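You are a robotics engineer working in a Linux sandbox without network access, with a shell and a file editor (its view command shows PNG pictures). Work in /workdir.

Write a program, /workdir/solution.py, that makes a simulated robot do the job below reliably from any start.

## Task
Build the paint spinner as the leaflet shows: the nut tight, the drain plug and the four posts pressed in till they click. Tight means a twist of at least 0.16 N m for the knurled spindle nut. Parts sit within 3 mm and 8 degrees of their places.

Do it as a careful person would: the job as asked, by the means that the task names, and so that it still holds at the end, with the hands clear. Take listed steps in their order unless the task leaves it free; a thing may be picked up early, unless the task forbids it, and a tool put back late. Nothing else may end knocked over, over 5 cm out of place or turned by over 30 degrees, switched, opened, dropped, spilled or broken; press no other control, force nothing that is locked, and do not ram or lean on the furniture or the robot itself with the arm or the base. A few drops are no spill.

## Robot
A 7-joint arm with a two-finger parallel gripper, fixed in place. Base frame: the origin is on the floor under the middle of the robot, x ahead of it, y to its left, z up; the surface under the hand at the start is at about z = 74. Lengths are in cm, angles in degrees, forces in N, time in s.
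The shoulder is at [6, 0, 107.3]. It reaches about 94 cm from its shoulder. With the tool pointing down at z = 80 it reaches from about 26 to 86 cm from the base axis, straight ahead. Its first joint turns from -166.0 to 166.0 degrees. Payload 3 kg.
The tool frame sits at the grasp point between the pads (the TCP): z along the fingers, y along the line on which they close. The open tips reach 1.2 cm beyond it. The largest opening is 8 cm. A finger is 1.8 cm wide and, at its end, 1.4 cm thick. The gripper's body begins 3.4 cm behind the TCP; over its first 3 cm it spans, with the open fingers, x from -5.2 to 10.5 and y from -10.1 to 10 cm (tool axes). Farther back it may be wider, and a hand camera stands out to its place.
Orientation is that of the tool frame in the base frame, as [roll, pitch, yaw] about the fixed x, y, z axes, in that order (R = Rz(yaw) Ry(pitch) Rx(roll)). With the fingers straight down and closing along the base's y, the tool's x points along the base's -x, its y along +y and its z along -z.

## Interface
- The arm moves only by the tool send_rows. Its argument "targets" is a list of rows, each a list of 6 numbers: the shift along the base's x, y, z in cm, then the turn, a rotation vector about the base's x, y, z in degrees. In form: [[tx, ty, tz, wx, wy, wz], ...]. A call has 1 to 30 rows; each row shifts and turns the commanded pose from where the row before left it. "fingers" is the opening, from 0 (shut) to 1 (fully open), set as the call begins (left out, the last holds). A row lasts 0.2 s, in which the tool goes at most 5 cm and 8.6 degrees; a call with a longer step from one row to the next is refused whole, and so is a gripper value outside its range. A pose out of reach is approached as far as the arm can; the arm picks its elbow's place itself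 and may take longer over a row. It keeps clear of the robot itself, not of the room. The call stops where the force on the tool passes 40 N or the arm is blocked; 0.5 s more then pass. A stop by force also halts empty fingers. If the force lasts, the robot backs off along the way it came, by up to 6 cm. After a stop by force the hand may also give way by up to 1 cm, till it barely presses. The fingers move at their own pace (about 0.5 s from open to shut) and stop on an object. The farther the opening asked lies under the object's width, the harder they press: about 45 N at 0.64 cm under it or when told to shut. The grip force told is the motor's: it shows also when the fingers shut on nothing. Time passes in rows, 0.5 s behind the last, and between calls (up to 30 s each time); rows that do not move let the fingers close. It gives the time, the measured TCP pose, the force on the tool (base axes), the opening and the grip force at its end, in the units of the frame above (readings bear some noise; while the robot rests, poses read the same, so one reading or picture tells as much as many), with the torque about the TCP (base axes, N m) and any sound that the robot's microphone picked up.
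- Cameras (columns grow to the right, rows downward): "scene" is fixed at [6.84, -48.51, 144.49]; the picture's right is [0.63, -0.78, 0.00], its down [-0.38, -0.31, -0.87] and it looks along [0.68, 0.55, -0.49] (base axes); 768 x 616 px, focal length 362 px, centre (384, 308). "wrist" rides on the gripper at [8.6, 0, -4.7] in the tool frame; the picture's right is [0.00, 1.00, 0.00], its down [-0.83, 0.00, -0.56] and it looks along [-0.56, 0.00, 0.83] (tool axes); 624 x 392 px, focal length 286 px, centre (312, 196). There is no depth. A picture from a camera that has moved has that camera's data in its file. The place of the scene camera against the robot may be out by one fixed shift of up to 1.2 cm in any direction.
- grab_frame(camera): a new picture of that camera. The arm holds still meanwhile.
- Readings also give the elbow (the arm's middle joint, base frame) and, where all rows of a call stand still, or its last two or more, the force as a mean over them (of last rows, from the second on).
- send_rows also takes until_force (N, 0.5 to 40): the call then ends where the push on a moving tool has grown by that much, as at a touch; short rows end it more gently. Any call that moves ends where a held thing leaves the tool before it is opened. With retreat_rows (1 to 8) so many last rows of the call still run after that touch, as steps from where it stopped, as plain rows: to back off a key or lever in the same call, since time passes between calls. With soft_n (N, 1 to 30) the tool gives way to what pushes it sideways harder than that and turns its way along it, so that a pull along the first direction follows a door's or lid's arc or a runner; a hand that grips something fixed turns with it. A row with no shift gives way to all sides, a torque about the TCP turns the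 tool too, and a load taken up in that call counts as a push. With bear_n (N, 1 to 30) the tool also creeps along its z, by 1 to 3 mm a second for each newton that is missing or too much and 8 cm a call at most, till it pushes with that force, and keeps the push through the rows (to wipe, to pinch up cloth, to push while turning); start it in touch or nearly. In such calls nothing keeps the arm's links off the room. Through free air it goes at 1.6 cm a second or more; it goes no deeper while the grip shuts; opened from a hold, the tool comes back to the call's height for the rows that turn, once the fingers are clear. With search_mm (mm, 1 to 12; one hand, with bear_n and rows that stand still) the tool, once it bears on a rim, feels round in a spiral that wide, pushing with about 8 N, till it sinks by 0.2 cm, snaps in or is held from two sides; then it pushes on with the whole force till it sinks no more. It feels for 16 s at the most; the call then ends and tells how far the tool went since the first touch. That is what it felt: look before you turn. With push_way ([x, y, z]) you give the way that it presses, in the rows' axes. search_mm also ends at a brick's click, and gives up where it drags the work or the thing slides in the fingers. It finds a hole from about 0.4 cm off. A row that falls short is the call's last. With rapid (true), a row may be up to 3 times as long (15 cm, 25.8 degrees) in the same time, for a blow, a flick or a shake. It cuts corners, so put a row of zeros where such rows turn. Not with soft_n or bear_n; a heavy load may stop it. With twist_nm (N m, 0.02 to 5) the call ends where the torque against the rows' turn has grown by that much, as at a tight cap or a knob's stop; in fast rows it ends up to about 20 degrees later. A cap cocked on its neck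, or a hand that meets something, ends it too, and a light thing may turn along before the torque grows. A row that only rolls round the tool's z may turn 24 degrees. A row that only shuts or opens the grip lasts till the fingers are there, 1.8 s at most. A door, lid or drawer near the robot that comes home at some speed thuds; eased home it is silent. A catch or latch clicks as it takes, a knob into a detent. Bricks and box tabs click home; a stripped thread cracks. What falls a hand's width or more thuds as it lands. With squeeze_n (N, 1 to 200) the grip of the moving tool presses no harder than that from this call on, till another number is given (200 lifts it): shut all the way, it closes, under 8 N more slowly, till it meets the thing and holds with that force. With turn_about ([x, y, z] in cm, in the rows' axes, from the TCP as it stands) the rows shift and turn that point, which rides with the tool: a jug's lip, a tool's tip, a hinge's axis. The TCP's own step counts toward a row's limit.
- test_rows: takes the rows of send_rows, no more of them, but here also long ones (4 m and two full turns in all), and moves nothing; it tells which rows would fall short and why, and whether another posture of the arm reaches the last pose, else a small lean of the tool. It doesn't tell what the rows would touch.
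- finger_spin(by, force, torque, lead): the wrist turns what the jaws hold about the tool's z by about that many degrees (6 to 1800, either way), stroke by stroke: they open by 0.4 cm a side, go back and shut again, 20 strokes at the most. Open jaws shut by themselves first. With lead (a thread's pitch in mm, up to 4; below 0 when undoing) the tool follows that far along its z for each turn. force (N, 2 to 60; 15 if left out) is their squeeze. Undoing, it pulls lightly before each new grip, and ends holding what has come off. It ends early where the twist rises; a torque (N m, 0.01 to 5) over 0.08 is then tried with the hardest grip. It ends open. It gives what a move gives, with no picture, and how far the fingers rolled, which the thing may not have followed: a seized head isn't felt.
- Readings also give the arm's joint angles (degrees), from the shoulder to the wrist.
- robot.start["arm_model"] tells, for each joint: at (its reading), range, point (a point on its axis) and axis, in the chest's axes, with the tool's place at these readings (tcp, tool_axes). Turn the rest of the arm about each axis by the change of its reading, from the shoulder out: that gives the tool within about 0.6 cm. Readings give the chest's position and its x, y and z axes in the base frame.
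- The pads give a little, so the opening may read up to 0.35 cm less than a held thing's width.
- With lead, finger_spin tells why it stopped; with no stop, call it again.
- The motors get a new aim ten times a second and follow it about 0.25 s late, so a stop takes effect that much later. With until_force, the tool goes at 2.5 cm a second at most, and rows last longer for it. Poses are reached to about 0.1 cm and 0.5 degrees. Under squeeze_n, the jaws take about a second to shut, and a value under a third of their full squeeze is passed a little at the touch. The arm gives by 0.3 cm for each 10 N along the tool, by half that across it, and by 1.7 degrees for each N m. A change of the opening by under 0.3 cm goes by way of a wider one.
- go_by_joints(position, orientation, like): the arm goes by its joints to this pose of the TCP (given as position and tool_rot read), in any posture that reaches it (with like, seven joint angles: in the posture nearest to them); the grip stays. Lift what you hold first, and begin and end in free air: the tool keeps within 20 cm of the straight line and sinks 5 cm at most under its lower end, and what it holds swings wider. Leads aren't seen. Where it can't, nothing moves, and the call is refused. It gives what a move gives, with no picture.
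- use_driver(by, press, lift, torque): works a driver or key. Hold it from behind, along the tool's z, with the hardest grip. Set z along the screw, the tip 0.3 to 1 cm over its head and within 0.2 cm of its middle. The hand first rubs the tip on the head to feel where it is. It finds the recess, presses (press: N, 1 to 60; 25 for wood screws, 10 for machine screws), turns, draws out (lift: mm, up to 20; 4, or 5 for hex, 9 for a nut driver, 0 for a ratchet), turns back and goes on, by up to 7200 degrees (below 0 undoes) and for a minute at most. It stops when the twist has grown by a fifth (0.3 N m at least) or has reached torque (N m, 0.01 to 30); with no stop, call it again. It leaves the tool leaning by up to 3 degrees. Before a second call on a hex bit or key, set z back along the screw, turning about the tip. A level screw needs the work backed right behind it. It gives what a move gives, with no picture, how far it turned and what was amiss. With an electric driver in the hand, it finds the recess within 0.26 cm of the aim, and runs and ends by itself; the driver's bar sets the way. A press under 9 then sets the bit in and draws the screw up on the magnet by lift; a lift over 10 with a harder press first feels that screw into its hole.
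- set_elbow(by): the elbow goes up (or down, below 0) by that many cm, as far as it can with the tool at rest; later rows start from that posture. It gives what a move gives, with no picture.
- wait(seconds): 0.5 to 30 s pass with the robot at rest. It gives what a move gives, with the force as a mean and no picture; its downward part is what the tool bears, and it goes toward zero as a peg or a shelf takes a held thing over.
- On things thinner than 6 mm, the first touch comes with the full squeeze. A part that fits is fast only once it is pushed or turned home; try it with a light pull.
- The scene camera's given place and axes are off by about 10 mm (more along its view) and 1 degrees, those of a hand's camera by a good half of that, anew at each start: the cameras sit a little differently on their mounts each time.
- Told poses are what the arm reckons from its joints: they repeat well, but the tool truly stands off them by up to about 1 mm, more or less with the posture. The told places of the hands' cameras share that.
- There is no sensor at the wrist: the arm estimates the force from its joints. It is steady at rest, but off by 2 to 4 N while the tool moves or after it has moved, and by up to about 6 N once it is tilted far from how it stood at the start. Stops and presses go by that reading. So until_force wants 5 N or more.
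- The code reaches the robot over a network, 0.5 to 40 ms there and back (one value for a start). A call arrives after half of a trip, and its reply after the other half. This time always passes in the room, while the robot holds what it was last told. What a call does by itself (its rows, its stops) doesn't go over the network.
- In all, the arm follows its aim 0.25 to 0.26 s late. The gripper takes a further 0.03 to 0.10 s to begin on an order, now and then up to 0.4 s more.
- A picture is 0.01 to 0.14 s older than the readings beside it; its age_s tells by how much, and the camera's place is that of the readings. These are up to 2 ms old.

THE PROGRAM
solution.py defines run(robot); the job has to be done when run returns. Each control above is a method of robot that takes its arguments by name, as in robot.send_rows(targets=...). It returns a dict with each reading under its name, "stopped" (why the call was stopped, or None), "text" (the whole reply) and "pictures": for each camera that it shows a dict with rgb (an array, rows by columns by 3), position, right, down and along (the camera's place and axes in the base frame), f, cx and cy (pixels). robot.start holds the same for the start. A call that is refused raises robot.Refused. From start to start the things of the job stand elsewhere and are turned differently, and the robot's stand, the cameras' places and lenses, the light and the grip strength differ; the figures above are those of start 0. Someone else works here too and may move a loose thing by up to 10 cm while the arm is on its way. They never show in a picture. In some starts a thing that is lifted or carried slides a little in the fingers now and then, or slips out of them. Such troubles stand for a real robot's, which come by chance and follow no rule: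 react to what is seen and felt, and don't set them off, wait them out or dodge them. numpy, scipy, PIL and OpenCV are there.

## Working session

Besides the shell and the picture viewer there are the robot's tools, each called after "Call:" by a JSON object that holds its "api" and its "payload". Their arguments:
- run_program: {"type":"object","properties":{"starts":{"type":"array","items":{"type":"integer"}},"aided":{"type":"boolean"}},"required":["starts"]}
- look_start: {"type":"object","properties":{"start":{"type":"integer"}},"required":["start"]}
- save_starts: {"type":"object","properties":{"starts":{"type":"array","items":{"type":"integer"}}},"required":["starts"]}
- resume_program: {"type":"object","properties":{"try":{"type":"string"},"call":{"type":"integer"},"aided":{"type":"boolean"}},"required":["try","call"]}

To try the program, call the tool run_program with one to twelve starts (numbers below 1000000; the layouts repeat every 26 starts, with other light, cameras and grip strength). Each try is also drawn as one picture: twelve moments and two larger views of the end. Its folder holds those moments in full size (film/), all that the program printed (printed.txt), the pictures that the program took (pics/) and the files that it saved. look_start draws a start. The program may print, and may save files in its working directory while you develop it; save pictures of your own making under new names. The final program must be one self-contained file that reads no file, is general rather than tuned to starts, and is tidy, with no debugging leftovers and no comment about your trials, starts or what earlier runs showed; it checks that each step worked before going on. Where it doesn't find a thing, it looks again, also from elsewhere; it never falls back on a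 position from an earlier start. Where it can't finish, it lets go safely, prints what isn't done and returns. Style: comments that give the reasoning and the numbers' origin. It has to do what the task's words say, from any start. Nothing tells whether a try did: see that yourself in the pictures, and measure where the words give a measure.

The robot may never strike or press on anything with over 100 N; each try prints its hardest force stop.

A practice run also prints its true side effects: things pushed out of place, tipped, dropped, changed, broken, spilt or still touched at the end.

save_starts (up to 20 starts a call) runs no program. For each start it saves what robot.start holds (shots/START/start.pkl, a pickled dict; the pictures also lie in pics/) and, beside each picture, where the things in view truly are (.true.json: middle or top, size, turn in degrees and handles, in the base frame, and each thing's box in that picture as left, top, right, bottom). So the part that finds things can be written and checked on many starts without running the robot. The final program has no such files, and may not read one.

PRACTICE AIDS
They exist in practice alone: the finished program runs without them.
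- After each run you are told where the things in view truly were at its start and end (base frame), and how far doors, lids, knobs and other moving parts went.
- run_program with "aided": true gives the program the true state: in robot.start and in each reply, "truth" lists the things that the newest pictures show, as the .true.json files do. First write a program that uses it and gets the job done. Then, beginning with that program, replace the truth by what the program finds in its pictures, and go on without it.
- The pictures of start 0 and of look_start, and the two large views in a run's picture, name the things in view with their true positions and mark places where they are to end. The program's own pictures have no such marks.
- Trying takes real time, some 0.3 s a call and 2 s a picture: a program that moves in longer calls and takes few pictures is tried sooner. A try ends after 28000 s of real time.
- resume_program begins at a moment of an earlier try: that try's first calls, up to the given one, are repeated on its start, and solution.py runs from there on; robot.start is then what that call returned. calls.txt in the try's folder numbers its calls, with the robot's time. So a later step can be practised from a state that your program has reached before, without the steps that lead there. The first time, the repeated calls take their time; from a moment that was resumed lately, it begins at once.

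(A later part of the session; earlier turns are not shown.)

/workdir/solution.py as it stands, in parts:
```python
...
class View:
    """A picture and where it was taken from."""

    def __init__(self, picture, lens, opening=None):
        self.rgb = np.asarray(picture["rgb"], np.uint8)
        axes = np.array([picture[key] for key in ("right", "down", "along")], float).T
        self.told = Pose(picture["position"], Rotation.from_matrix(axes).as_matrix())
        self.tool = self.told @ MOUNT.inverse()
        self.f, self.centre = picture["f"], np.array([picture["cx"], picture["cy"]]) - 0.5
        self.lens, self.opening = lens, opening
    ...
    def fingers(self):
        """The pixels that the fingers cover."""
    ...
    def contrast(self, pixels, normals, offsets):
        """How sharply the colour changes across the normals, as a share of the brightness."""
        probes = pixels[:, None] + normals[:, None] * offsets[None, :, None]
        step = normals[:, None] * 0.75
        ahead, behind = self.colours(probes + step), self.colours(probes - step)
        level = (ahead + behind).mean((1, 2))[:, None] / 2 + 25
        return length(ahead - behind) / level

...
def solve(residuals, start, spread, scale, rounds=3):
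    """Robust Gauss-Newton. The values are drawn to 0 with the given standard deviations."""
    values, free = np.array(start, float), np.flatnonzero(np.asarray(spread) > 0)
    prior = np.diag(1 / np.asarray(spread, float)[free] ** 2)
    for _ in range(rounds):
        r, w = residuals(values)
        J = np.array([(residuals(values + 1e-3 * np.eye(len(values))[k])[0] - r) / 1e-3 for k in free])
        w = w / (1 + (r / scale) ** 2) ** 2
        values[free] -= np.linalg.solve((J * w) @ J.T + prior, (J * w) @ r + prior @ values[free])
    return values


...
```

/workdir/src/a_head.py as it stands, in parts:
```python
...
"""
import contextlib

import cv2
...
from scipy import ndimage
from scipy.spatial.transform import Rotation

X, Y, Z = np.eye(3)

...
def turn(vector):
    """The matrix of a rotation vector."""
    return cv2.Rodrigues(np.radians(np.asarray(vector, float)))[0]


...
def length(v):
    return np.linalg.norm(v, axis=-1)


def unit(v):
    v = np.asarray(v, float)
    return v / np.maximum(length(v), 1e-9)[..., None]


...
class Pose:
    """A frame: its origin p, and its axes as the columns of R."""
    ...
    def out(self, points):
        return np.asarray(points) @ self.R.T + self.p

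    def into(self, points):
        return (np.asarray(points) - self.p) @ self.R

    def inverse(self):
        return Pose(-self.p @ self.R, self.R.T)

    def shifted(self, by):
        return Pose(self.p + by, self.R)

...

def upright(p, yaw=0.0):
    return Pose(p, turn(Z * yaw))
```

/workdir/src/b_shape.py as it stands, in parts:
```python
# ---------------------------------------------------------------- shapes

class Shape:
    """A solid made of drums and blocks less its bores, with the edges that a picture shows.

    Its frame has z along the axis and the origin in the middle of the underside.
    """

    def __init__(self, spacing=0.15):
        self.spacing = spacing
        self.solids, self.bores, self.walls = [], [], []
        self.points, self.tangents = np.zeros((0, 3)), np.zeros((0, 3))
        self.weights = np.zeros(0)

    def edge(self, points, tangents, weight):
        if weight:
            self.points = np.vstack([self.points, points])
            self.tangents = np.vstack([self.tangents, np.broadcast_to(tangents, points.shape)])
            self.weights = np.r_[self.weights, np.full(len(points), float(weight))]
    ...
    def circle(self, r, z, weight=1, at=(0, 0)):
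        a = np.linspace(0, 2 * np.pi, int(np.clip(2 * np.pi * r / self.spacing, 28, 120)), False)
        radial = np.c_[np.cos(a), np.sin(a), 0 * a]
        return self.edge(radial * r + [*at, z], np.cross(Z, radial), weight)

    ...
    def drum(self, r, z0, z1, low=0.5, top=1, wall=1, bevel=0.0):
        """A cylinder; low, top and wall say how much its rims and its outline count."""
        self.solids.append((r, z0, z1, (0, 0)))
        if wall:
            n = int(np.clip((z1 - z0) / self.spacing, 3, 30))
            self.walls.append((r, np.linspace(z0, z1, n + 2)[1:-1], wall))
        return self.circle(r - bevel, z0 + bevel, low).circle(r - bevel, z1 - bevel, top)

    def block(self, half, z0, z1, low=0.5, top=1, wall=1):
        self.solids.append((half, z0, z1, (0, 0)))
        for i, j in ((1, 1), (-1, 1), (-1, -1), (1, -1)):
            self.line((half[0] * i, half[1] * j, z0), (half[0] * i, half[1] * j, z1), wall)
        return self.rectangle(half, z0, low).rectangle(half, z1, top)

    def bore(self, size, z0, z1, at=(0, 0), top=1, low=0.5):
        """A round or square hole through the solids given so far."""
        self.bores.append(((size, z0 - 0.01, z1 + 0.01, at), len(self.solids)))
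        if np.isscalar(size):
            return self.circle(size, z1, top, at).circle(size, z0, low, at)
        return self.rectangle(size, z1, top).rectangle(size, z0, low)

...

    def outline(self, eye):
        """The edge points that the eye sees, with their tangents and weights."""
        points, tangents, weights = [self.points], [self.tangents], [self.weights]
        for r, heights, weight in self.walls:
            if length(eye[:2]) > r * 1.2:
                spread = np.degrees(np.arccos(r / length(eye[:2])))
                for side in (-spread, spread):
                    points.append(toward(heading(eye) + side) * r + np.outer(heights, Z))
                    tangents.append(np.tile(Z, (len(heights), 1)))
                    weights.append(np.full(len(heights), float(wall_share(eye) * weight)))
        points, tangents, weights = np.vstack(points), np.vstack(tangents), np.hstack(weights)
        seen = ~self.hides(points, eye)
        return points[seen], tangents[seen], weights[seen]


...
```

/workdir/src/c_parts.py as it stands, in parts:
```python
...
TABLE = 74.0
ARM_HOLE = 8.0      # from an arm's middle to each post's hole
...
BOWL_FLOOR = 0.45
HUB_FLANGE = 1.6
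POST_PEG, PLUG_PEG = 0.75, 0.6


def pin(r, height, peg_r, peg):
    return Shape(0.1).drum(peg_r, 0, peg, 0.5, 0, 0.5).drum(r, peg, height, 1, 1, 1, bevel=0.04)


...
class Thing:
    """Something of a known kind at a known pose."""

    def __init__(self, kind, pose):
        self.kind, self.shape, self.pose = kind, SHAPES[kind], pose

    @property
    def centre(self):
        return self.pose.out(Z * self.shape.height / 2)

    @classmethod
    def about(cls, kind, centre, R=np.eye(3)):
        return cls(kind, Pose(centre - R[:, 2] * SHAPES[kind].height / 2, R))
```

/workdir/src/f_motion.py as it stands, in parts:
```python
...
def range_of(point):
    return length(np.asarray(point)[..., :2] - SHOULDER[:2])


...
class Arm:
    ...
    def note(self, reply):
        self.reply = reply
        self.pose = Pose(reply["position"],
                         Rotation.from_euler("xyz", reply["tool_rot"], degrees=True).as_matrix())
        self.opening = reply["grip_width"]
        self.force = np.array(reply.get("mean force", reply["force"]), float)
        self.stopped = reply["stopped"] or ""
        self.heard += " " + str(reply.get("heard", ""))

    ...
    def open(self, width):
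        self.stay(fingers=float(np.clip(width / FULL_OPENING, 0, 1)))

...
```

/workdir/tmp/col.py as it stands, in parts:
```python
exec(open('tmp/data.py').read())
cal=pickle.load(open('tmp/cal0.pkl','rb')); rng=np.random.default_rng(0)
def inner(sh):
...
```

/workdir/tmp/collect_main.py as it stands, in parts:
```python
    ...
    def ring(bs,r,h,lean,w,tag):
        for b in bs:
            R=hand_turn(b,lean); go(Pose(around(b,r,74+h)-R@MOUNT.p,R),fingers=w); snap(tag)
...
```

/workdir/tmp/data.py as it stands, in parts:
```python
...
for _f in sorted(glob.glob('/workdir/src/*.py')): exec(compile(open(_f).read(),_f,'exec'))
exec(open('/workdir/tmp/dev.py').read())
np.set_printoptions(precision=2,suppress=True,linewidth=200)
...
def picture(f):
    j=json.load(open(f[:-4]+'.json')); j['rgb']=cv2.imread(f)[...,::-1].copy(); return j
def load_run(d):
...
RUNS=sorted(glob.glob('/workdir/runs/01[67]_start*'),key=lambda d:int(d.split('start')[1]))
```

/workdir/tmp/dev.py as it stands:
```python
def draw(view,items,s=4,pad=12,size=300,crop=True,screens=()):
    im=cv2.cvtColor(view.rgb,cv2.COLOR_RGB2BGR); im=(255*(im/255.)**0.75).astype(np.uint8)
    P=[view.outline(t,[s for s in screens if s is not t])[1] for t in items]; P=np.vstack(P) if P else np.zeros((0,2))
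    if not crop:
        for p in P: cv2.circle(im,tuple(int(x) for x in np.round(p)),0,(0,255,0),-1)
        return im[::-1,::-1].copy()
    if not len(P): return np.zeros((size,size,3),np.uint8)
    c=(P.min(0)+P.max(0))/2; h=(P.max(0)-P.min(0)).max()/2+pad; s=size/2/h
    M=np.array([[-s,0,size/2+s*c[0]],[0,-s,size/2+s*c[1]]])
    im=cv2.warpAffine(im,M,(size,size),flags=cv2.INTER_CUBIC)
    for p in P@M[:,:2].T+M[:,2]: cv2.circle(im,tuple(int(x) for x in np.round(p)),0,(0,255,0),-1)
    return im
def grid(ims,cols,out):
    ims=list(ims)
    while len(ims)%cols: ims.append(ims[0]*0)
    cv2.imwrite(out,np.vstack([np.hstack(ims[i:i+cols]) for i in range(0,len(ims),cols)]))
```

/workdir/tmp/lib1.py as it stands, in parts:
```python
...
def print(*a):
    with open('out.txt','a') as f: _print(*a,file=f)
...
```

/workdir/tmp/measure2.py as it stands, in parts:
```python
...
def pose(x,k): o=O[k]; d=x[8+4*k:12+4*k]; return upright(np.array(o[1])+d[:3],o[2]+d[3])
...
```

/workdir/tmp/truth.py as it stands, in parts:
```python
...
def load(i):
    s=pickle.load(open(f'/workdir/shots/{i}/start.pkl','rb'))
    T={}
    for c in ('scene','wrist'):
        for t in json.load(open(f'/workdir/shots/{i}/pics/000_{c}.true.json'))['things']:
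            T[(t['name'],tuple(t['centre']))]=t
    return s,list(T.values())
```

View /workdir/tmp/a.png

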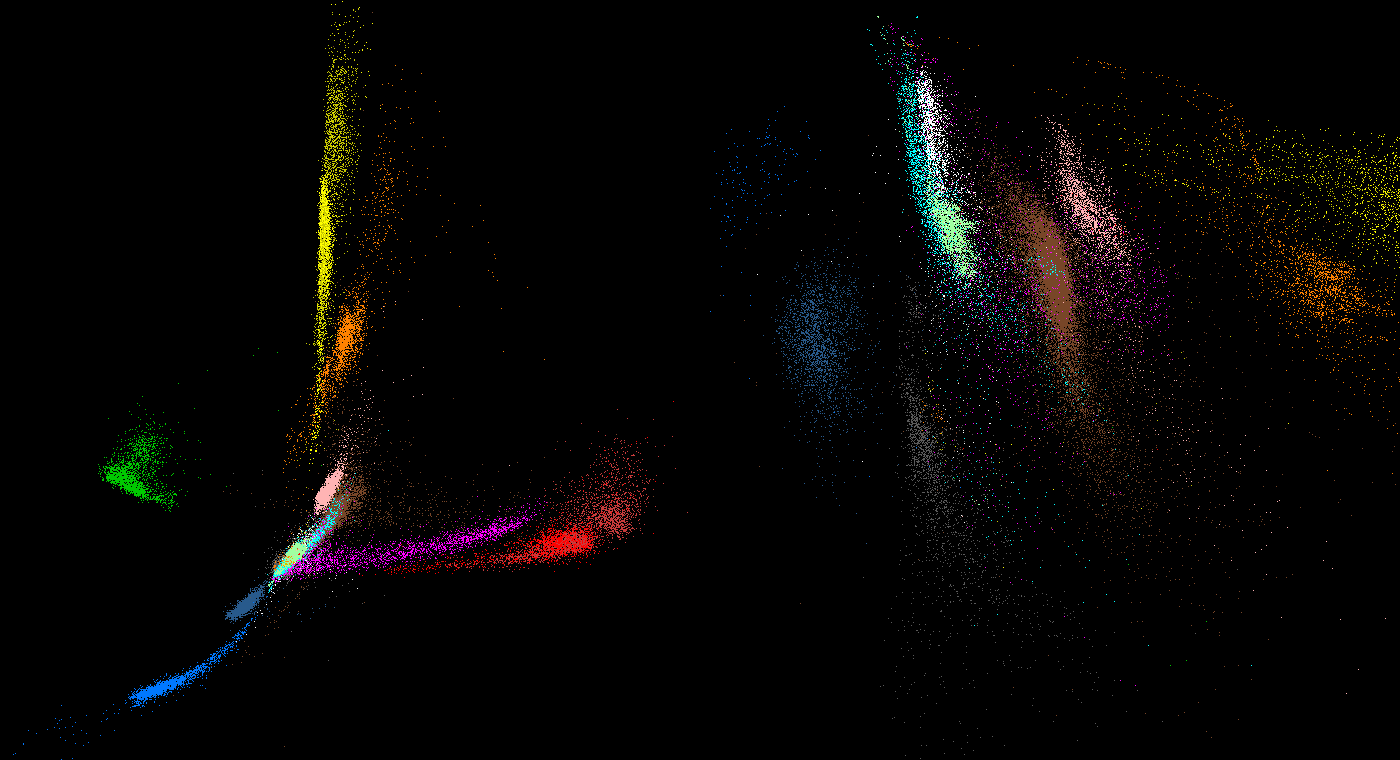

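```bash
cd /workdir && cat > src/d_fit.py <<'EOF'
# ---------------------------------------------------------------- pictures

# The hand camera's told place in the tool frame; its axes are right, down and along.
MOUNT = Pose((8.58, 0, -4.71), np.array([(0, 1, 0), (-0.827, 0, -0.5622), (-0.5622, 0, 0.827)]).T)
FAINT_EDGE, CLEAR_EDGE = 0.025, 0.10  # contrast of the pictures' grain, and of a plain edge


def tints(rgb):
    """Log of red over green, green over blue, and brightness: the light only adds to each."""
    red, green, blue = np.moveaxis(rgb + 2, -1, 0)
    return np.log(red / green), np.log(green / blue), np.log((red + green + blue) / 3)


class Lens:
    """How the camera sits off its told place, and how the table looks through it."""

    def __init__(self):
        self.values, self.offset, self.table_tint = np.zeros(6), Pose(), None

    def set(self, values):
        self.values, self.offset = values, Pose(values[:3], turn(values[3:]))

    def balance(self, views):
        """The table is the one large brown surface; the floor and the walls are much greyer."""
        warm, yellow, light = tints(np.array([view.smooth[::4, ::4] for view in views]))
        brown = (abs(warm - yellow) < 0.12) & (light > np.log(60))
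        brown &= warm > np.percentile(warm[brown], 85) - 0.07
        self.table_tint = [np.median(tint[brown]) for tint in (warm, yellow, light)]


class View:
    """A picture and where it was taken from."""

    def __init__(self, picture, lens, opening):
        axes = np.array([picture[key] for key in ("right", "down", "along")], float).T
        self.told = Pose(picture["position"], Rotation.from_matrix(axes).as_matrix())
        self.f, self.centre = picture["f"], np.array([picture["cx"], picture["cy"]]) - 0.5
        self.smooth = cv2.GaussianBlur(np.asarray(picture["rgb"], np.float32), (0, 0), 0.7)
        self.size = np.array(self.smooth.shape[1::-1])
        self.lens, self.opening = lens, opening
        self.mask_fingers()

    @property
    def camera(self):
        return self.told @ self.lens.offset

    def pixels(self, points):
        q = self.camera.into(points)
        return self.centre + self.f * q[..., :2] / np.maximum(q[..., 2:], 0.01)

    def mask(self, bodies):
        """The pixels covered by convex bodies, each given by its corners."""
        mask = np.zeros(self.smooth.shape[:2], np.uint8)
        for corners in bodies:
            corners = corners[self.camera.into(corners)[:, 2] > 1]
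            if len(corners):
                hull = cv2.convexHull(np.round(self.pixels(corners)).astype(np.int32))
                cv2.fillConvexPoly(mask, hull, 1)
                cv2.polylines(mask, [hull], True, 1, 4)
        return mask > 0

    def mask_fingers(self):
        tool = self.told @ MOUNT.inverse()
        finger = np.array([(x, self.opening / 2 + y, z) for x in (-1, 1)
                           for y, z in ((0, 1.15), (1.5, 1.15), (0, -3), (2.6, -3))])
        self.fingers = self.mask([tool.out(finger * [1, side, 1]) for side in (-1, 1)])

    def shows(self, points):
        """Which points lie in the picture and not behind a finger, and their rows and columns."""
        pixels = self.pixels(points)
        seen = np.all((pixels > 4) & (pixels < self.size - 5), -1)
        column, row = np.moveaxis((pixels * seen[..., None] + 0.5).astype(int), -1, 0)
        return seen & ~self.fingers[row, column], (row, column)

    def sees(self, points, screens):
        """Which points it shows with none of the screening things before them."""
        seen, eye = self.shows(points)[0], self.camera.p
        middle = points.mean(0) if len(points) else eye
        way, spread = unit(middle - eye), length(points - middle).max(initial=0)
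        for screen in screens:
            if seen.any() and length(np.cross(screen.centre - eye, way)) < screen.shape.ball + spread:
                seen[seen] = ~screen.shape.hides(screen.pose.into(points[seen]), screen.pose.into(eye))
        return seen

    @functools.cached_property
    def colours(self):
        """Each pixel's colour. The limits lie between the materials' measured tints, less the table's."""
        warm, yellow, light = (a - b for a, b in zip(tints(self.smooth), self.lens.table_tint))
        brown, plain = warm + yellow, abs(warm - yellow) < 0.15
        rules = {
            RED: (warm > 0.35) & (yellow < 0.5),
            YELLOW: (yellow > 0.45) & (warm > -0.3),
            GREEN: (warm < -0.6) & (yellow > -0.1),
            BLUE: brown < -1.08,
            SLATE: (brown < -0.6) & plain,
            BLACK: (brown < -0.12) & (light < -0.55),
            GREY: (brown < -0.22) & plain,
            WOOD: yellow - warm > 0.07,
            BARE: plain,
        }
        return np.select(list(rules.values()), list(rules)).astype(np.uint16)

    def unexplained(self, things):
        """The colours, with those pixels marked KNOWN that the given things account for."""
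        colours = self.colours.copy()
        for thing in things:
            covered = self.mask([thing.pose.out(corners) for corners in thing.shape.corners])
            colours[covered & (colours & thing.shape.colours > 0)] = KNOWN
        return colours

    def contrast(self, pixels, normals, offsets):
        """How sharply the colour changes across the normals, as a share of the brightness."""
        ahead, behind = (
            cv2.remap(self.smooth, np.float32(pixels[:, None] + normals[:, None] * (offsets + step)[:, None]),
                      None, cv2.INTER_LINEAR, borderMode=cv2.BORDER_REPLICATE) for step in (0.75, -0.75))
        return length(ahead - behind) / ((ahead + behind).mean((1, 2))[:, None] / 2 + 25)

    def outline(self, thing, screens):
        """The thing's visible edge points (own frame), their pixels, normals and weights."""
        points, tangents, weights = thing.shape.outline(thing.pose.into(self.camera.p))
        seen = self.sees(thing.pose.out(points), screens)
        points, tangents, weights = points[seen], tangents[seen], weights[seen]
        pixels = self.pixels(thing.pose.out(points))
        along = unit(self.pixels(thing.pose.out(points + 0.01 * tangents)) - pixels)
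        return points, pixels, along[:, ::-1] * [1, -1], weights

    def match(self, thing, reach, screens):
        """Pairs the thing's edge points with the picture's edges within reach (pixels)."""
        points, pixels, normals, weights = self.outline(thing, screens)
        if not len(points):
            return Match(points, pixels, normals, weights, weights)
        offsets = np.arange(-reach - 0.5, reach + 0.6, 0.5)
        c = self.contrast(pixels, normals, offsets)
        left, mid, right = c[:, :-2], c[:, 1:-1], c[:, 2:]
        clear = np.clip((mid - FAINT_EDGE) / (CLEAR_EDGE - FAINT_EDGE), 0, 1) * (mid >= left) * (mid > right)
        merit = clear * (1 + mid) * np.exp(-(offsets[1:-1] / reach) ** 2)
        row, best = np.arange(len(points)), merit.argmax(1)
        left, mid, right = left[row, best], mid[row, best], right[row, best]
        fine = np.clip(0.25 * (right - left) / np.maximum(2 * mid - left - right, 1e-6), -0.25, 0.25)
        found = pixels + normals * (offsets[best + 1] + fine)[:, None]
        return Match(points, found, normals, weights, clear[row, best])

    def match_patch(self, thing, *_):
        """Pairs the bounds of the thing's main body with those of the largest patch of its colour.

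        That is rough, but right however far off the thing or the lens is thought to be.
        """
        patch = cv2.morphologyEx(np.uint8(self.colours == thing.shape.colour), cv2.MORPH_OPEN, np.ones((5, 5)))
        contours = cv2.findContours(patch, cv2.RETR_EXTERNAL, cv2.CHAIN_APPROX_SIMPLE)[0]
        border = max(contours, key=cv2.contourArea, default=np.zeros((1, 1, 2), int))[:, 0]
        corners, normals = thing.shape.corners[0], ring(1, 24)[:, :2]
        points = corners[(self.pixels(thing.pose.out(corners)) @ normals.T).argmax(0)]
        found = border[(border @ normals.T).argmax(0)]
        return Match(points, found, normals, np.ones(24), np.all((found > 2) & (found < self.size - 3), 1))


# ---------------------------------------------------------------- fitting shapes to pictures

Match = collections.namedtuple("Match", "points found normals weights clear")


def misses(view, thing, match):
    return np.sum((view.pixels(thing.pose.out(match.points)) - match.found) * match.normals, 1)


def solve(residuals, weights, start, spread, scale):
    """Robust Gauss-Newton. The values are drawn to 0 with the given standard deviations."""
    values, free = np.array(start, float), np.flatnonzero(spread)
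    prior, r = np.diag(1 / spread[free] ** 2), residuals(values)
    J = np.array([(residuals(values + 1e-3 * np.eye(len(values))[k]) - r) / 1e-3 for k in free])
    for _ in range(4):
        w = weights / (1 + (r / scale) ** 2) ** 2
        values[free] -= np.linalg.solve((J * w) @ J.T + prior, (J * w) @ r + prior @ values[free])
        r = residuals(values)
    return values


def fit(things, views, spread, reaches, screens=(), lens_spread=0, axes=np.eye(3), pair=View.match):
    """Moves the things, and the lens if it has any spread, till their edges lie on the pictures'.

    spread says how far a thing may be off along and about the axes; 0 holds it fast. Edges are
    paired anew for each of the reaches.
    """
    lens, first = views[0].lens, [(thing.centre, thing.pose.R) for thing in things]
    values = np.r_[lens.values, np.zeros(6 * len(things))]
    spreads = np.r_[np.full(6, lens_spread), np.tile(spread, len(things))]

    def residuals(values):
        lens.set(values[:6])
        for thing, (centre, R), (shift, twist) in zip(things, first, values[6:].reshape(-1, 2, 3)):
            thing.put(centre + axes @ shift, turn(axes @ twist) @ R)
        return np.concatenate([misses(*sight) for sight in sights])

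    for reach in reaches:
        sights = [(view, thing, pair(view, thing, reach, without(screens, thing)))
                  for view in views for thing in things]
        sights = [sight for sight in sights if sight[2].clear.any()]
        if sights:
            weights = np.concatenate([match.weights * match.clear for _, _, match in sights])
            values = solve(residuals, weights, values, spreads, 0.3 + reach / 3)


def edge_support(thing, views, screens):
    """The share of the thing's visible edges that the pictures have within about a pixel."""
    found = total = 0.0
    for view in views:
        match = view.match(thing, 2, without(screens, thing))
        found += np.sum(match.weights * match.clear * np.exp(-(misses(view, thing, match) / 1.3) ** 4))
        total += match.weights.sum()
    return found / (total + 3)


def colour_support(thing, views, screens):
    """The share of the thing's visible body that has its colours, and how much of it is visible."""
    points, right = thing.pose.out(thing.shape.body), []
    for view in views:
        seen = points[view.sees(points, without(screens, thing))]
        right.extend(view.colours[view.shows(seen)[1]] & thing.shape.colours > 0)
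    return sum(right) / (len(right) + 1), len(right) / len(points)


def support(thing, views, screens):
    return edge_support(thing, views, screens) * min(1, colour_support(thing, views, screens)[0] / 0.8)


EOF
python - <<'EOF'
s=open('src/a_head.py').read()
s=s.replace("import contextlib\n","import collections\nimport contextlib\nimport functools\n")
s=s.replace('''def upright(p''','''def ring(radius, count):
    angles = np.linspace(0, 2 * np.pi, count, endpoint=False)
    return np.c_[np.cos(angles), np.sin(angles), np.zeros(count)] * radius


def lattice(*axes):
    return np.stack(np.meshgrid(*axes, indexing="ij"), -1)


def without(things, *left_out):
    return [thing for thing in things if thing not in left_out]


def upright(p''')
open('src/a_head.py','w').write(s)

s=open('src/b_shape.py').read()
s=s.replace('''# ---------------------------------------------------------------- shapes

''','''# ---------------------------------------------------------------- shapes

# The colours that pixels are sorted into, as bits; BARE is the table's.
BARE, WOOD, GREY, BLACK, SLATE, BLUE, GREEN, RED, YELLOW, KNOWN = (1 << k for k in range(10))


''')
s=s.replace('''    Its frame has z along the axis and the origin in the middle of the underside.
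    """

    def __init__(self, spacing=0.15):
        self.spacing = spacing
''','''    Its frame has z along the axis and the origin in the middle of the underside. It is looked for
    by its colour, and may show the other colours too.
    """

    def __init__(self, colour, others=0):
        self.colour, self.colours, self.spacing = colour, colour | others, 0.15
''')
s=s.replace('''        a = np.linspace(0, 2 * np.pi, int(np.clip(2 * np.pi * r / self.spacing, 28, 120)), False)
        radial = np.c_[np.cos(a), np.sin(a), 0 * a]
''','''        radial = ring(1, int(np.clip(2 * np.pi * r / self.spacing, 20, 120)))
''')
a=s.index("    @property\n    def height"); b=s.index("    def outline")
s=s[:a]+'''    @functools.cached_property
    def height(self):
        return max(solid[2] for solid in self.solids)

    @functools.cached_property
    def radius(self):
        return max(np.linalg.norm(solid[0]) for solid in self.solids)

    @functools.cached_property
    def ball(self):
        return np.hypot(self.radius, self.height / 2)

    @functools.cached_property
    def corners(self):
        """For each solid, the points that span it."""
        rims = [ring(size, 24) if np.isscalar(size) else lattice((-1, 1), (-1, 1), [0]).reshape(4, 3) * [*size, 0]
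                for size, *_ in self.solids]
        return [np.vstack([rim + Z * z0, rim + Z * z1]) for rim, (_, z0, z1, _) in zip(rims, self.solids)]

    def layer(self, inner, outer):
        """Up to 100 points, spread evenly, whose gap lies between the two."""
        reach = abs(np.vstack(self.corners)).max(0) + max(outer, 0)
        points = qmc.scale(qmc.Halton(3, scramble=False).random(4000), [*-reach[:2], -max(outer, 0)], reach)
        gap = self.gap(points)
        return points[(gap > inner) & (gap < outer)][:100]

    @functools.cached_property
    def body(self):
        return self.layer(-np.inf, -0.07)

    @functools.cached_property
    def halo(self):
        return self.layer(0.2 + self.ball / 20, 0.6 + self.ball / 10)

    def hides(self, points, eye):
        """Which points the solid hides from the eye (all in the shape's frame)."""
        way = unit(eye - points)
        offset = Z * self.height / 2 - points
        along = np.sum(offset * way, -1)
        chord = np.sqrt(np.maximum(self.ball ** 2 - np.sum(offset ** 2, -1) + along ** 2, 0))
        first, last = np.maximum(along - chord, 0), np.minimum(along + chord, length(eye - points))
        hidden = last > first
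        if hidden.any():
            share = np.linspace(0, 1, int(np.clip(self.ball * 12, 24, 90))) ** 1.5
            steps = first[hidden, None] + (last - first)[hidden, None] * share
            probes = points[hidden, None] + way[hidden, None] * steps[..., None]
            hidden[hidden] = self.gap(probes.astype(np.float32)).min(1) < -0.07
        return hidden

'''+s[b:]
open('src/b_shape.py','w').write(s)
s=open('src/a_head.py').read()
s=s.replace("import Rotation\n","import Rotation\nfrom scipy.stats import qmc\n")
open('src/a_head.py','w').write(s)

s=open('src/c_parts.py').read()
a=s.index("def pin(")
s=s[:a]+'''def pin(colour, r, height, peg_r, peg):
    return Shape(colour).drum(r, peg, height, 1, bevel=0.04).drum(peg_r, 0, peg, 0.5, 0, 0.5)


def spinner_arm(colour):
    shape = Shape(colour).block((9.5, 1.4), 0, 0.8).bore((0.95, 0.95), 0, 0.8, low=1)
    for x in (-ARM_HOLE, ARM_HOLE):
        shape.bore(0.35, 0, 0.8, (x, 0), low=0)
    return shape


SHAPES = {
    "foot": Shape(SLATE, GREY).drum(8, 0, 2, 0.3, 1, 0.5).drum(1.5, 2, 6.1, 0.3)
                              .drum(0.5, 6.1, 13.4, 0, 0).drum(0.4, 13.4, 14.9, 0, 0.5, bevel=0.04),
    "bowl": Shape(GREY).drum(12, 0, 5.05).bore(11.7, 0, 5.05, low=0).drum(11.8, 0, BOWL_FLOOR, 0, 0, 0)
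                       .drum(2.0, BOWL_FLOOR, 4.05, 0).bore(1.55, 0, 4.05, low=0),
    "drain": Shape(BLACK).drum(1.0, 0, BOWL_FLOOR, 0, 1, 0).circle(0.6, BOWL_FLOOR, 0.3),
    "plug": pin(GREEN, 0.8, 2.7, 0.53, PLUG_PEG),
    "sleeve": Shape(BLACK).drum(1.1, 0, 1.5).bore(0.54, 0, 1.5),
    "bearing": Shape(RED, GREY).drum(1.5, 0, 1, 0.3, 0.5).bore(0.54, 0, 1).circle(1.24, 1).circle(0.81, 1),
    "shield": Shape(BLUE).drum(2.7, 0, 0.8).drum(1.8, 0.8, 1.3, 0, 0.3, 0).bore(0.54, 0, 1.3),
    "hub": Shape(GREY, BLACK).drum(1.9, 0, HUB_FLANGE, 0.3).block((0.9, 0.9), HUB_FLANGE, 3.12)
                             .bore(0.54, 0, 3.12),
    "red arm": spinner_arm(RED),
    "yellow arm": spinner_arm(YELLOW),
    "washer": Shape(GREY).drum(1.4, 0, 0.2, 0.3, 1, 0).bore(0.54, 0, 0.2, low=0.3),
    "nut": Shape(YELLOW).drum(1.41, 0, 1.4, bevel=0.04).bore(0.415, 0, 1.4),
    "red post": pin(RED, 0.745, 4.1, 0.3, POST_PEG),
    "yellow post": pin(YELLOW, 0.745, 3.3, 0.3, POST_PEG),
    "rack": Shape(WOOD).block((12.9, 1.4), 0, 1.45, low=0.3),
    "rest": Shape(WOOD).block((5, 0.5), 0, 1.4, low=0.3),
    "block": Shape(WOOD).block((1.9, 0.45), 0, 1.4, low=0.3),
    "leaflet": Shape(GREY, KNOWN - 1).block((14.85, 21), 0, 0.3, low=0, wall=0),
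}


class Thing:
    """Something of a known kind at a known pose."""

    def __init__(self, kind, pose=Pose()):
        self.kind, self.shape, self.pose = kind, SHAPES[kind], pose

    @property
    def centre(self):
        return self.pose.out(Z * self.shape.height / 2)

    def put(self, centre, R):
        self.pose = Pose(centre - R[:, 2] * self.shape.height / 2, R)
        return self


'''
open('src/c_parts.py','w').write(s)
s=open('tmp/dev.py').read()
s=s.replace("cv2.cvtColor(view.rgb,","cv2.cvtColor(np.uint8(view.smooth),")
open('tmp/dev.py','w').write(s)
EOF
cat > tmp/cal0.py <<'EOF'
exec(open('tmp/data.py').read())
old=pickle.load(open('tmp/cal0.pkl','rb'))
for d in RUNS:
    views,lens,T=load_run(d); t0=time.time()
    lens.balance([v for v in views if v.tag=='r1'])
    tr={t['kind']:t for t in T}
    foot=Thing('foot',upright([*(tr['foot']['centre'][:2]+np.random.randn(2)*2),74]))
    F=[v for v in views if v.tag=='foot']
    fit([foot],F,[3,3,0,0,0,0],(100,30,10),lens_spread=.8,pair=View.match_patch); a=lens.values.copy()
    fit([foot],F,[3,3,0,0,0,0],(6,4,2,2),lens_spread=.8); b=lens.values.copy()
    c=old[d][0][:6]
    print(d[-7:],len(F),np.array(lens.table_tint),b,a-c,b-c,'foot',foot.pose.p[:2]-tr['foot']['centre'][:2],round(edge_support(foot,F,[]),2),round(time.time()-t0),flush=True)
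EOF
python tmp/cal0.py
```

```text
_start0 6 [0.25 0.26 4.68] [ 0.16  0.   -0.84 -0.45 -0.05  0.29] [ 0.15 -0.31 -0.7  -0.83 -0.21 -0.22] [ 0.07 -0.11 -0.26 -0.35 -0.15  0.14] foot [ 0.02 -0.04] 0.77 0
_start1 6 [0.23 0.25 4.64] [-0.57 -0.17 -0.18 -0.52 -0.21 -0.34] [ 0.02 -0.21 -0.72 -0.63 -0.04 -0.18] [ 0.05 -0.03 -0.32 -0.22 -0.11 -0.04] foot [ 0.01 -0.07] 0.77 0
_start2 6 [0.29 0.31 4.56] [ 0.45 -0.17  0.99 -0.24  0.02  0.02] [-0.1  -0.11 -0.67 -0.43  0.19 -0.03] [ 0.02 -0.02 -0.26 -0.17 -0.04  0.04] foot [-0.01 -0.09] 0.76 0
_start3 6 [0.37 0.35 4.48] [-0.37  0.24 -0.02 -0.19 -0.01 -0.1 ] [-0.22 -0.13 -0.72 -0.47  0.41 -0.2 ] [-0.04 -0.03 -0.31 -0.21  0.08 -0.  ] foot [-0.11  0.02] 0.76 0
_start4 6 [0.32 0.3  4.5 ] [-0.03 -0.16  1.85 -0.3  -0.38  1.38] [ 1.3  -1.2   0.63 -1.98 -0.73  0.39] [ 1.25 -1.15  0.98 -1.8  -0.67  0.87] foot [-0.08 -0.03] 0.77 0
_start5 6 [0.21 0.24 4.6 ] [ 0.01  0.2  -0.54 -0.15 -0.07  0.57] [ 0.28 -0.25 -0.68 -0.67 -0.46 -0.29] [ 0.06 -0.15 -0.28 -0.38 -0.15  0.18] foot [0.06 0.13] 0.77 0
_start7 6 [0.29 0.3  4.61] [ 0.36  0.06 -0.58 -0.09  0.3   0.09] [ 0.1  -0.21 -0.69 -0.61 -0.09 -0.43] [ 0.02 -0.07 -0.28 -0.26 -0.04 -0.03] foot [-0.   -0.06] 0.77 0
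start10 6 [0.26 0.23 4.61] [ 0.39 -0.25 -1.68 -0.42 -0.26  0.91] [ 0.19 -0.16 -0.69 -0.49 -0.27 -0.35] [ 0.09 -0.07 -0.27 -0.25 -0.17  0.06] foot [-0.01 -0.01] 0.78 0
start11 6 [0.18 0.19 4.6 ] [ 0.38  0.   -0.58 -0.56 -0.77  0.11] [-0.02 -0.02 -0.68 -0.31  0.11 -0.32] [ 0.1   0.08 -0.29 -0.   -0.23  0.24] foot [-0.03 -0.02] 0.75 0
start13 6 [0.28 0.28 4.72] [ 0.05 -0.72 -0.48 -0.37 -0.05  0.12] [ 0.01 -0.16 -0.67 -0.48  0.03 -0.35] [-0.01 -0.09 -0.21 -0.29  0.03 -0.06] foot [-0.01  0.01] 0.75 0
start16 6 [0.28 0.29 4.61] [ 0.15 -0.23 -0.37 -0.62 -0.27  0.22] [ 0.28 -0.06 -0.66 -0.35 -0.54  0.17] [ 0.12 -0.09 -0.26 -0.3  -0.32  0.57] foot [0.07 0.12] 0.74 0
start18 6 [0.29 0.34 4.59] [-0.23  0.29 -1.25 -0.04 -0.71  0.72] [-0.07 -0.29 -0.75 -0.76  0.13 -0.1 ] [ 0.07 -0.1  -0.3  -0.31 -0.14  0.18] foot [-0.02 -0.01] 0.77 0
```

```bash
cd /workdir && cat > src/e_find.py <<'EOF'
# ---------------------------------------------------------------- finding things

STANDING, ANYHOW = (1, 1, 0, 0, 0, 10), (1, 1, 0.5, 10, 10, 10)  # spreads for fit
FOUND = 0.5  # support: things score 0.6 to 0.95 where they are, look-alikes and shadows under 0.4


class Scan:
    """Several views, read together: a thing has its colour at its place in all that show it."""

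    def __init__(self, views, known):
        self.views, self.known = views, list(known)
        self.colours = [view.unexplained(known) for view in views]

    def share(self, colours, points):
        """How far the views agree that the points have one of the colours; near views count more."""
        votes, voters = np.zeros((2, *points.shape[:-1]))
        for view, picture in zip(self.views, self.colours):
            seen, at = view.shows(points)
            colour, weight = picture[at], seen / np.sum((points - view.camera.p) ** 2, -1)
            votes += weight * (colour & colours > 0)
            voters += weight * np.where(colour == KNOWN, 0.25, 1)
        return votes / (voters + 1e-4)

    def best_views(self, point, count=5):
        showing = [view for view in self.views if view.shows(point)[0]]
        return sorted(showing, key=lambda view: length(view.camera.p - point))[:count]

    def spots(self, kind, area, allowed=True):
        """The likeliest places of the kind's colour on a level lattice, the best first."""
        shape, cell = SHAPES[kind], length(area[1, 0] - area[0, 0])
        share = self.share(shape.colour, area + Z * min(shape.height, 1.2)) * allowed
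        blur = min(shape.radius * 0.6, 4) / cell
        share = ndimage.gaussian_filter(share, blur) - 0.7 * ndimage.gaussian_filter(share, 3 * blur)
        peaks = (share == ndimage.maximum_filter(share, int(3 * blur) | 1)) & (share > 0.03)
        return area[peaks][np.argsort(-share[peaks])]

    def guesses(self, kind, spot, turns):
        """For each turn, the thing where its body best covers its colour round the spot; best first."""
        shape = SHAPES[kind]
        cell = 0.2 + shape.ball / 80
        slack = int((0.8 + 0.3 * shape.ball) / cell)
        reach = slack + int((1.1 * shape.ball + 1.2) / cell)
        bodies = [Thing(kind).put(spot, R) for R in turns]
        for thing in bodies:
            lowest = thing.pose.out(np.vstack(shape.corners))[:, 2].min()
            # An arm may lie on its rests or on the table; between the two, the fit finds either.
            thing.pose.p[2] += spot[2] - lowest + (0.9 if "arm" in kind and thing.pose.tilt < 1 else 0)
        cells = [np.round((thing.pose.out(np.vstack([shape.body, shape.halo])) - spot) / cell).astype(int)
                 for thing in bodies]
        span = np.arange(-reach, reach + 1)
        volume = spot + cell * lattice(span, span, np.arange(max(c[:, 2].max() for c in cells) + 1))
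        share = self.share(shape.colours, volume)
        shifts = lattice(span[reach - slack:-reach + slack], span[reach - slack:-reach + slack], [0]).reshape(-1, 3)
        worth = np.r_[np.full(len(shape.body), 1 / len(shape.body)), np.full(len(shape.halo), -1 / len(shape.halo))]
        merits = []
        for thing, own in zip(bodies, cells):
            x, y, z = np.moveaxis(own + shifts[:, None] + [reach, reach, 0], -1, 0)
            merit = (share[x, y, z] * (z >= 0)) @ worth
            thing.pose = thing.pose.shifted(cell * shifts[merit.argmax()])
            merits.append(merit.max())
        return [bodies[k] for k in np.argsort(merits)[::-1] if merits[k] > 0.15]

    def identify(self, kind, spot):
        """The thing of this kind at the spot, however it lies, with its support."""
        near = Scan.__new__(Scan)
        near.views = self.best_views(spot + Z)
        near.colours = [self.colours[self.views.index(view)] for view in near.views]
        best = 0.0, None
        for odd, turns in enumerate(lies(kind)):
            if not near.views or best[0] > 0.8 or not turns:
                break
            for thing in near.guesses(kind, spot, turns)[:8 if odd else 3]:
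                spread = ANYHOW if odd or "arm" in kind else STANDING
                fit([thing], near.views, spread, (8, 5, 3, 2) if thing.shape.ball > 4 else (4, 3, 2), self.known)
                # More freedom always fits a little better, and has to earn its place.
                score = support(thing, near.views, self.known) - 0.06 * odd
                best = max(best, (score, thing), key=lambda entry: entry[0])
        return best

    def find(self, kind, area, allowed=True):
        best = FOUND, None
        for spot in self.spots(kind, area, allowed)[:5]:
            best = max(best, self.identify(kind, spot), key=lambda entry: entry[0])
            if best[0] > 0.7:
                break
        return best


def lies(kind):
    """The turns in which a thing usually stands, and those in which it may lie or lean."""
    oblong = not np.isscalar(SHAPES[kind].solids[0][0])
    usual = [turn(Z * yaw) for yaw in (range(0, 180, 5) if oblong else (0, 30, 60) if kind == "hub" else [0])]
    if "arm" in kind:
        return usual, [R @ turn(X * roll) for R in usual for roll in (-35, 35, 90)]
    if oblong or SHAPES[kind].ball > 4:
        return usual, []
    tilts = (35, 65, 90) if kind in REVERSIBLE else (35, 65, 90, 120)
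    return usual, [turn(X * 180)] + [turn(Z * yaw) @ turn(Y * tilt) for yaw in range(0, 360, 30) for tilt in tilts]


EOF
sed -i 's/^POST_PEG, PLUG_PEG = 0.75, 0.6/&\nREVERSIBLE = ("sleeve", "bearing", "washer", "nut", "red arm", "yellow arm")  # alike on both faces/' src/c_parts.py
cat > tmp/det.py <<'EOF'
exec(open('tmp/data.py').read())
sel=sys.argv[1:]
for d in RUNS:
    if sel and d.split('start')[1] not in sel: continue
    views,lens,T=load_run(d); t0=time.time()
    R1=[v for v in views if v.tag=='r1']; lens.balance(R1)
    area=lattice(np.arange(-10,110,1.),np.arange(-100,100,1.),[TABLE])[:,:,0]
    spot=Scan(R1,[]).spots('foot',area)[0]
    foot=Thing('foot',upright(spot))
    F=[v for v in views if v.tag=='foot']; S=[v for v in views if len(v.tag)==2]
    fit([foot],F,[3,3,0,0,0,0],(100,30,10),lens_spread=.8,pair=View.match_patch)
    fit([foot],F,[3,3,0,0,0,0],(6,4,2,2),lens_spread=.8)
    for v in views: v.mask_fingers()
    known=[foot]; print(d,'foot spot off',spot-foot.pose.p)
    area=lattice(np.arange(0,100,.35),np.arange(-90,90,.35),[TABLE])[:,:,0]
    bare=Scan(S+F,[]).share(BARE,area)>0.5
    bare=ndimage.binary_opening(bare,iterations=4); lab,n=ndimage.label(bare); bare=lab==np.argmax(np.bincount(lab[lab>0]))
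    allowed=ndimage.binary_fill_holes(ndimage.binary_closing(np.pad(bare,20),iterations=14))[20:-20,20:-20]&(range_of(area)<95)
    allowed=ndimage.binary_erosion(allowed,iterations=4)
    txt=''
    for kind in ['bowl','rack','red arm','yellow arm','rest','rest','block','shield','hub','plug','sleeve','nut','red post','red post','yellow post','yellow post','bearing','washer']:
        t1=time.time()
        sc,th=Scan(S+F,known).find(kind,area,allowed if kind!='bowl' else length(area-foot.pose.p)<50)
        if th is None: txt+=f' | {kind} MISSING'; continue
        known.append(th); tr=[t for t in T if t['kind']==kind]
        txt+=f' | {kind} {sc:.2f} {time.time()-t1:.0f}s'
        if tr:
            t=min(tr,key=lambda t:length(th.centre-t['centre'])); e=length(th.centre-t['centre']); tl=th.pose.tilt
            if e>.25 or abs(tl-t['tilt'])>2 or t['tilt']>2: txt+=f" [e {e:.2f} tilt {tl:.0f}/{t['tilt']}]"
    print(txt,round(time.time()-t0),flush=True)
    pickle.dump((lens.values,lens.table_tint,[(t.kind,t.pose.p,t.pose.R) for t in known]),open('tmp/det_%s.pkl'%d.split('start')[1],'wb'))
    cv2.imwrite('tmp/mask_%s.png'%d.split('start')[1],np.uint8(bare*100+allowed*100))
EOF
export OMP_NUM_THREADS=1 OPENBLAS_NUM_THREADS=1; (python tmp/det.py 1 5 > tmp/o1.txt 2>&1 &  python tmp/det.py 4 13 > tmp/o2.txt 2>&1; wait); cat tmp/o1.txt tmp/o2.txt
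```

```text
/workdir/runs/016_start1 foot spot off [-2.11 -1.43  0.  ]
 | bowl 0.64 2s | rack 0.75 1s | red arm 0.51 2s [e 0.38 tilt 3/0] | yellow arm 0.50 4s [e 0.49 tilt 9/0] | rest 0.55 1s | rest MISSING | block 0.74 0s | shield 0.76 1s [e 0.05 tilt 180/0] | hub 0.65 2s [e 0.36 tilt 179/0] | plug 0.71 1s | sleeve 0.51 2s [e 0.47 tilt 0/0] | nut 0.84 1s [e 0.36 tilt 6/0] | red post 0.70 1s [e 0.23 tilt 88/90] | red post 0.71 1s | yellow post 0.76 1s | yellow post 0.59 3s | bearing 0.68 1s | washer 0.85 1s [e 0.48 tilt 179/0] 26
/workdir/runs/016_start5 foot spot off [-1.56  0.97  0.  ]
 | bowl MISSING | rack 0.69 1s | red arm 0.83 1s | yellow arm 0.80 2s [e 0.39 tilt 34/36] | rest 0.65 1s | rest 0.59 1s | block 0.50 1s | shield 0.77 1s [e 0.16 tilt 179/0] | hub 0.58 4s | plug 0.90 0s | sleeve 0.57 2s | nut 0.75 1s | red post 0.74 1s | red post 0.78 1s | yellow post 0.74 1s [e 0.44 tilt 7/0] | yellow post 0.57 2s | bearing MISSING | washer 0.81 1s [e 0.46 tilt 30/28] 22
/workdir/runs/016_start4 foot spot off [-0.92  0.03  0.  ]
 | bowl MISSING | rack 0.60 1s | red arm MISSING | yellow arm MISSING | rest MISSING | rest MISSING | block 0.56 1s | shield 0.52 1s [e 0.43 tilt 0/0] | hub 0.53 2s | plug 0.56 1s [e 0.47 tilt 0/0] | sleeve MISSING | nut 0.59 2s [e 0.37 tilt 177/0] | red post 0.85 0s | red post 0.56 2s [e 0.25 tilt 0/0] | yellow post 0.64 2s [e 0.34 tilt 0/0] | yellow post 0.63 2s [e 0.43 tilt 0/0] | bearing 0.50 2s [e 21.76 tilt 67/0] | washer MISSING 30
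/workdir/runs/016_start13 foot spot off [-1.09 -0.51  0.  ]
 | bowl 0.53 2s [e 0.31 tilt 0/0] | rack 0.53 1s | red arm 0.56 3s | yellow arm 0.90 1s [e 0.31 tilt 0/0] | rest 0.54 1s | rest MISSING | block 0.68 1s | shield 0.81 1s [e 0.10 tilt 179/0] | hub 0.69 2s | plug 0.78 1s [e 0.25 tilt 3/0] | sleeve 0.54 2s [e 34.54 tilt 0/0] | nut 0.75 1s [e 0.27 tilt 177/0] | red post 0.76 1s | red post 0.87 0s | yellow post 0.85 1s | yellow post 0.69 2s | bearing MISSING | washer 0.80 1s [e 0.48 tilt 179/0] 22
```

```bash
cd /workdir && cat > tmp/v.py <<'EOF'
exec(open('tmp/data.py').read())
d=[r for r in RUNS if r.endswith('start2')][0]
views,lens,T=load_run(d); c,th=pickle.load(open('tmp/cal0.pkl','rb'))[d]; lens.set(np.array([0.44,-0.15,1.29,-0.055,0.03,-0.02]))
things=[Thing(k,Pose(p,R)) for k,p,R in th]
F=[v for v in views if v.tag=='foot']
ims=[draw(v,things[:1],size=700) for v in (F[1],F[3])]
def zoom(v,p,s,pts=True):
    im=cv2.cvtColor(np.uint8(v.smooth),cv2.COLOR_RGB2BGR); c=v.pixels(p); M=np.array([[-s,0,175+s*c[0]],[0,-s,175+s*c[1]]])
    im=cv2.warpAffine(im,M,(350,350),flags=cv2.INTER_CUBIC)
    for q in v.outline(things[0],[])[1]@M[:,:2].T+M[:,2]: cv2.circle(im,tuple(int(x) for x in np.round(q)),0,(0,255,0),-1)
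    return im
row=np.hstack([zoom(v,things[0].pose.out(Z*h),s) for v in (F[1],F[3]) for h,s in((14,8),(5,5))])
cv2.imwrite('tmp/a.png',np.vstack([np.hstack(ims),row]))
EOF
python tmp/v.py
```

```text
(no output)
```

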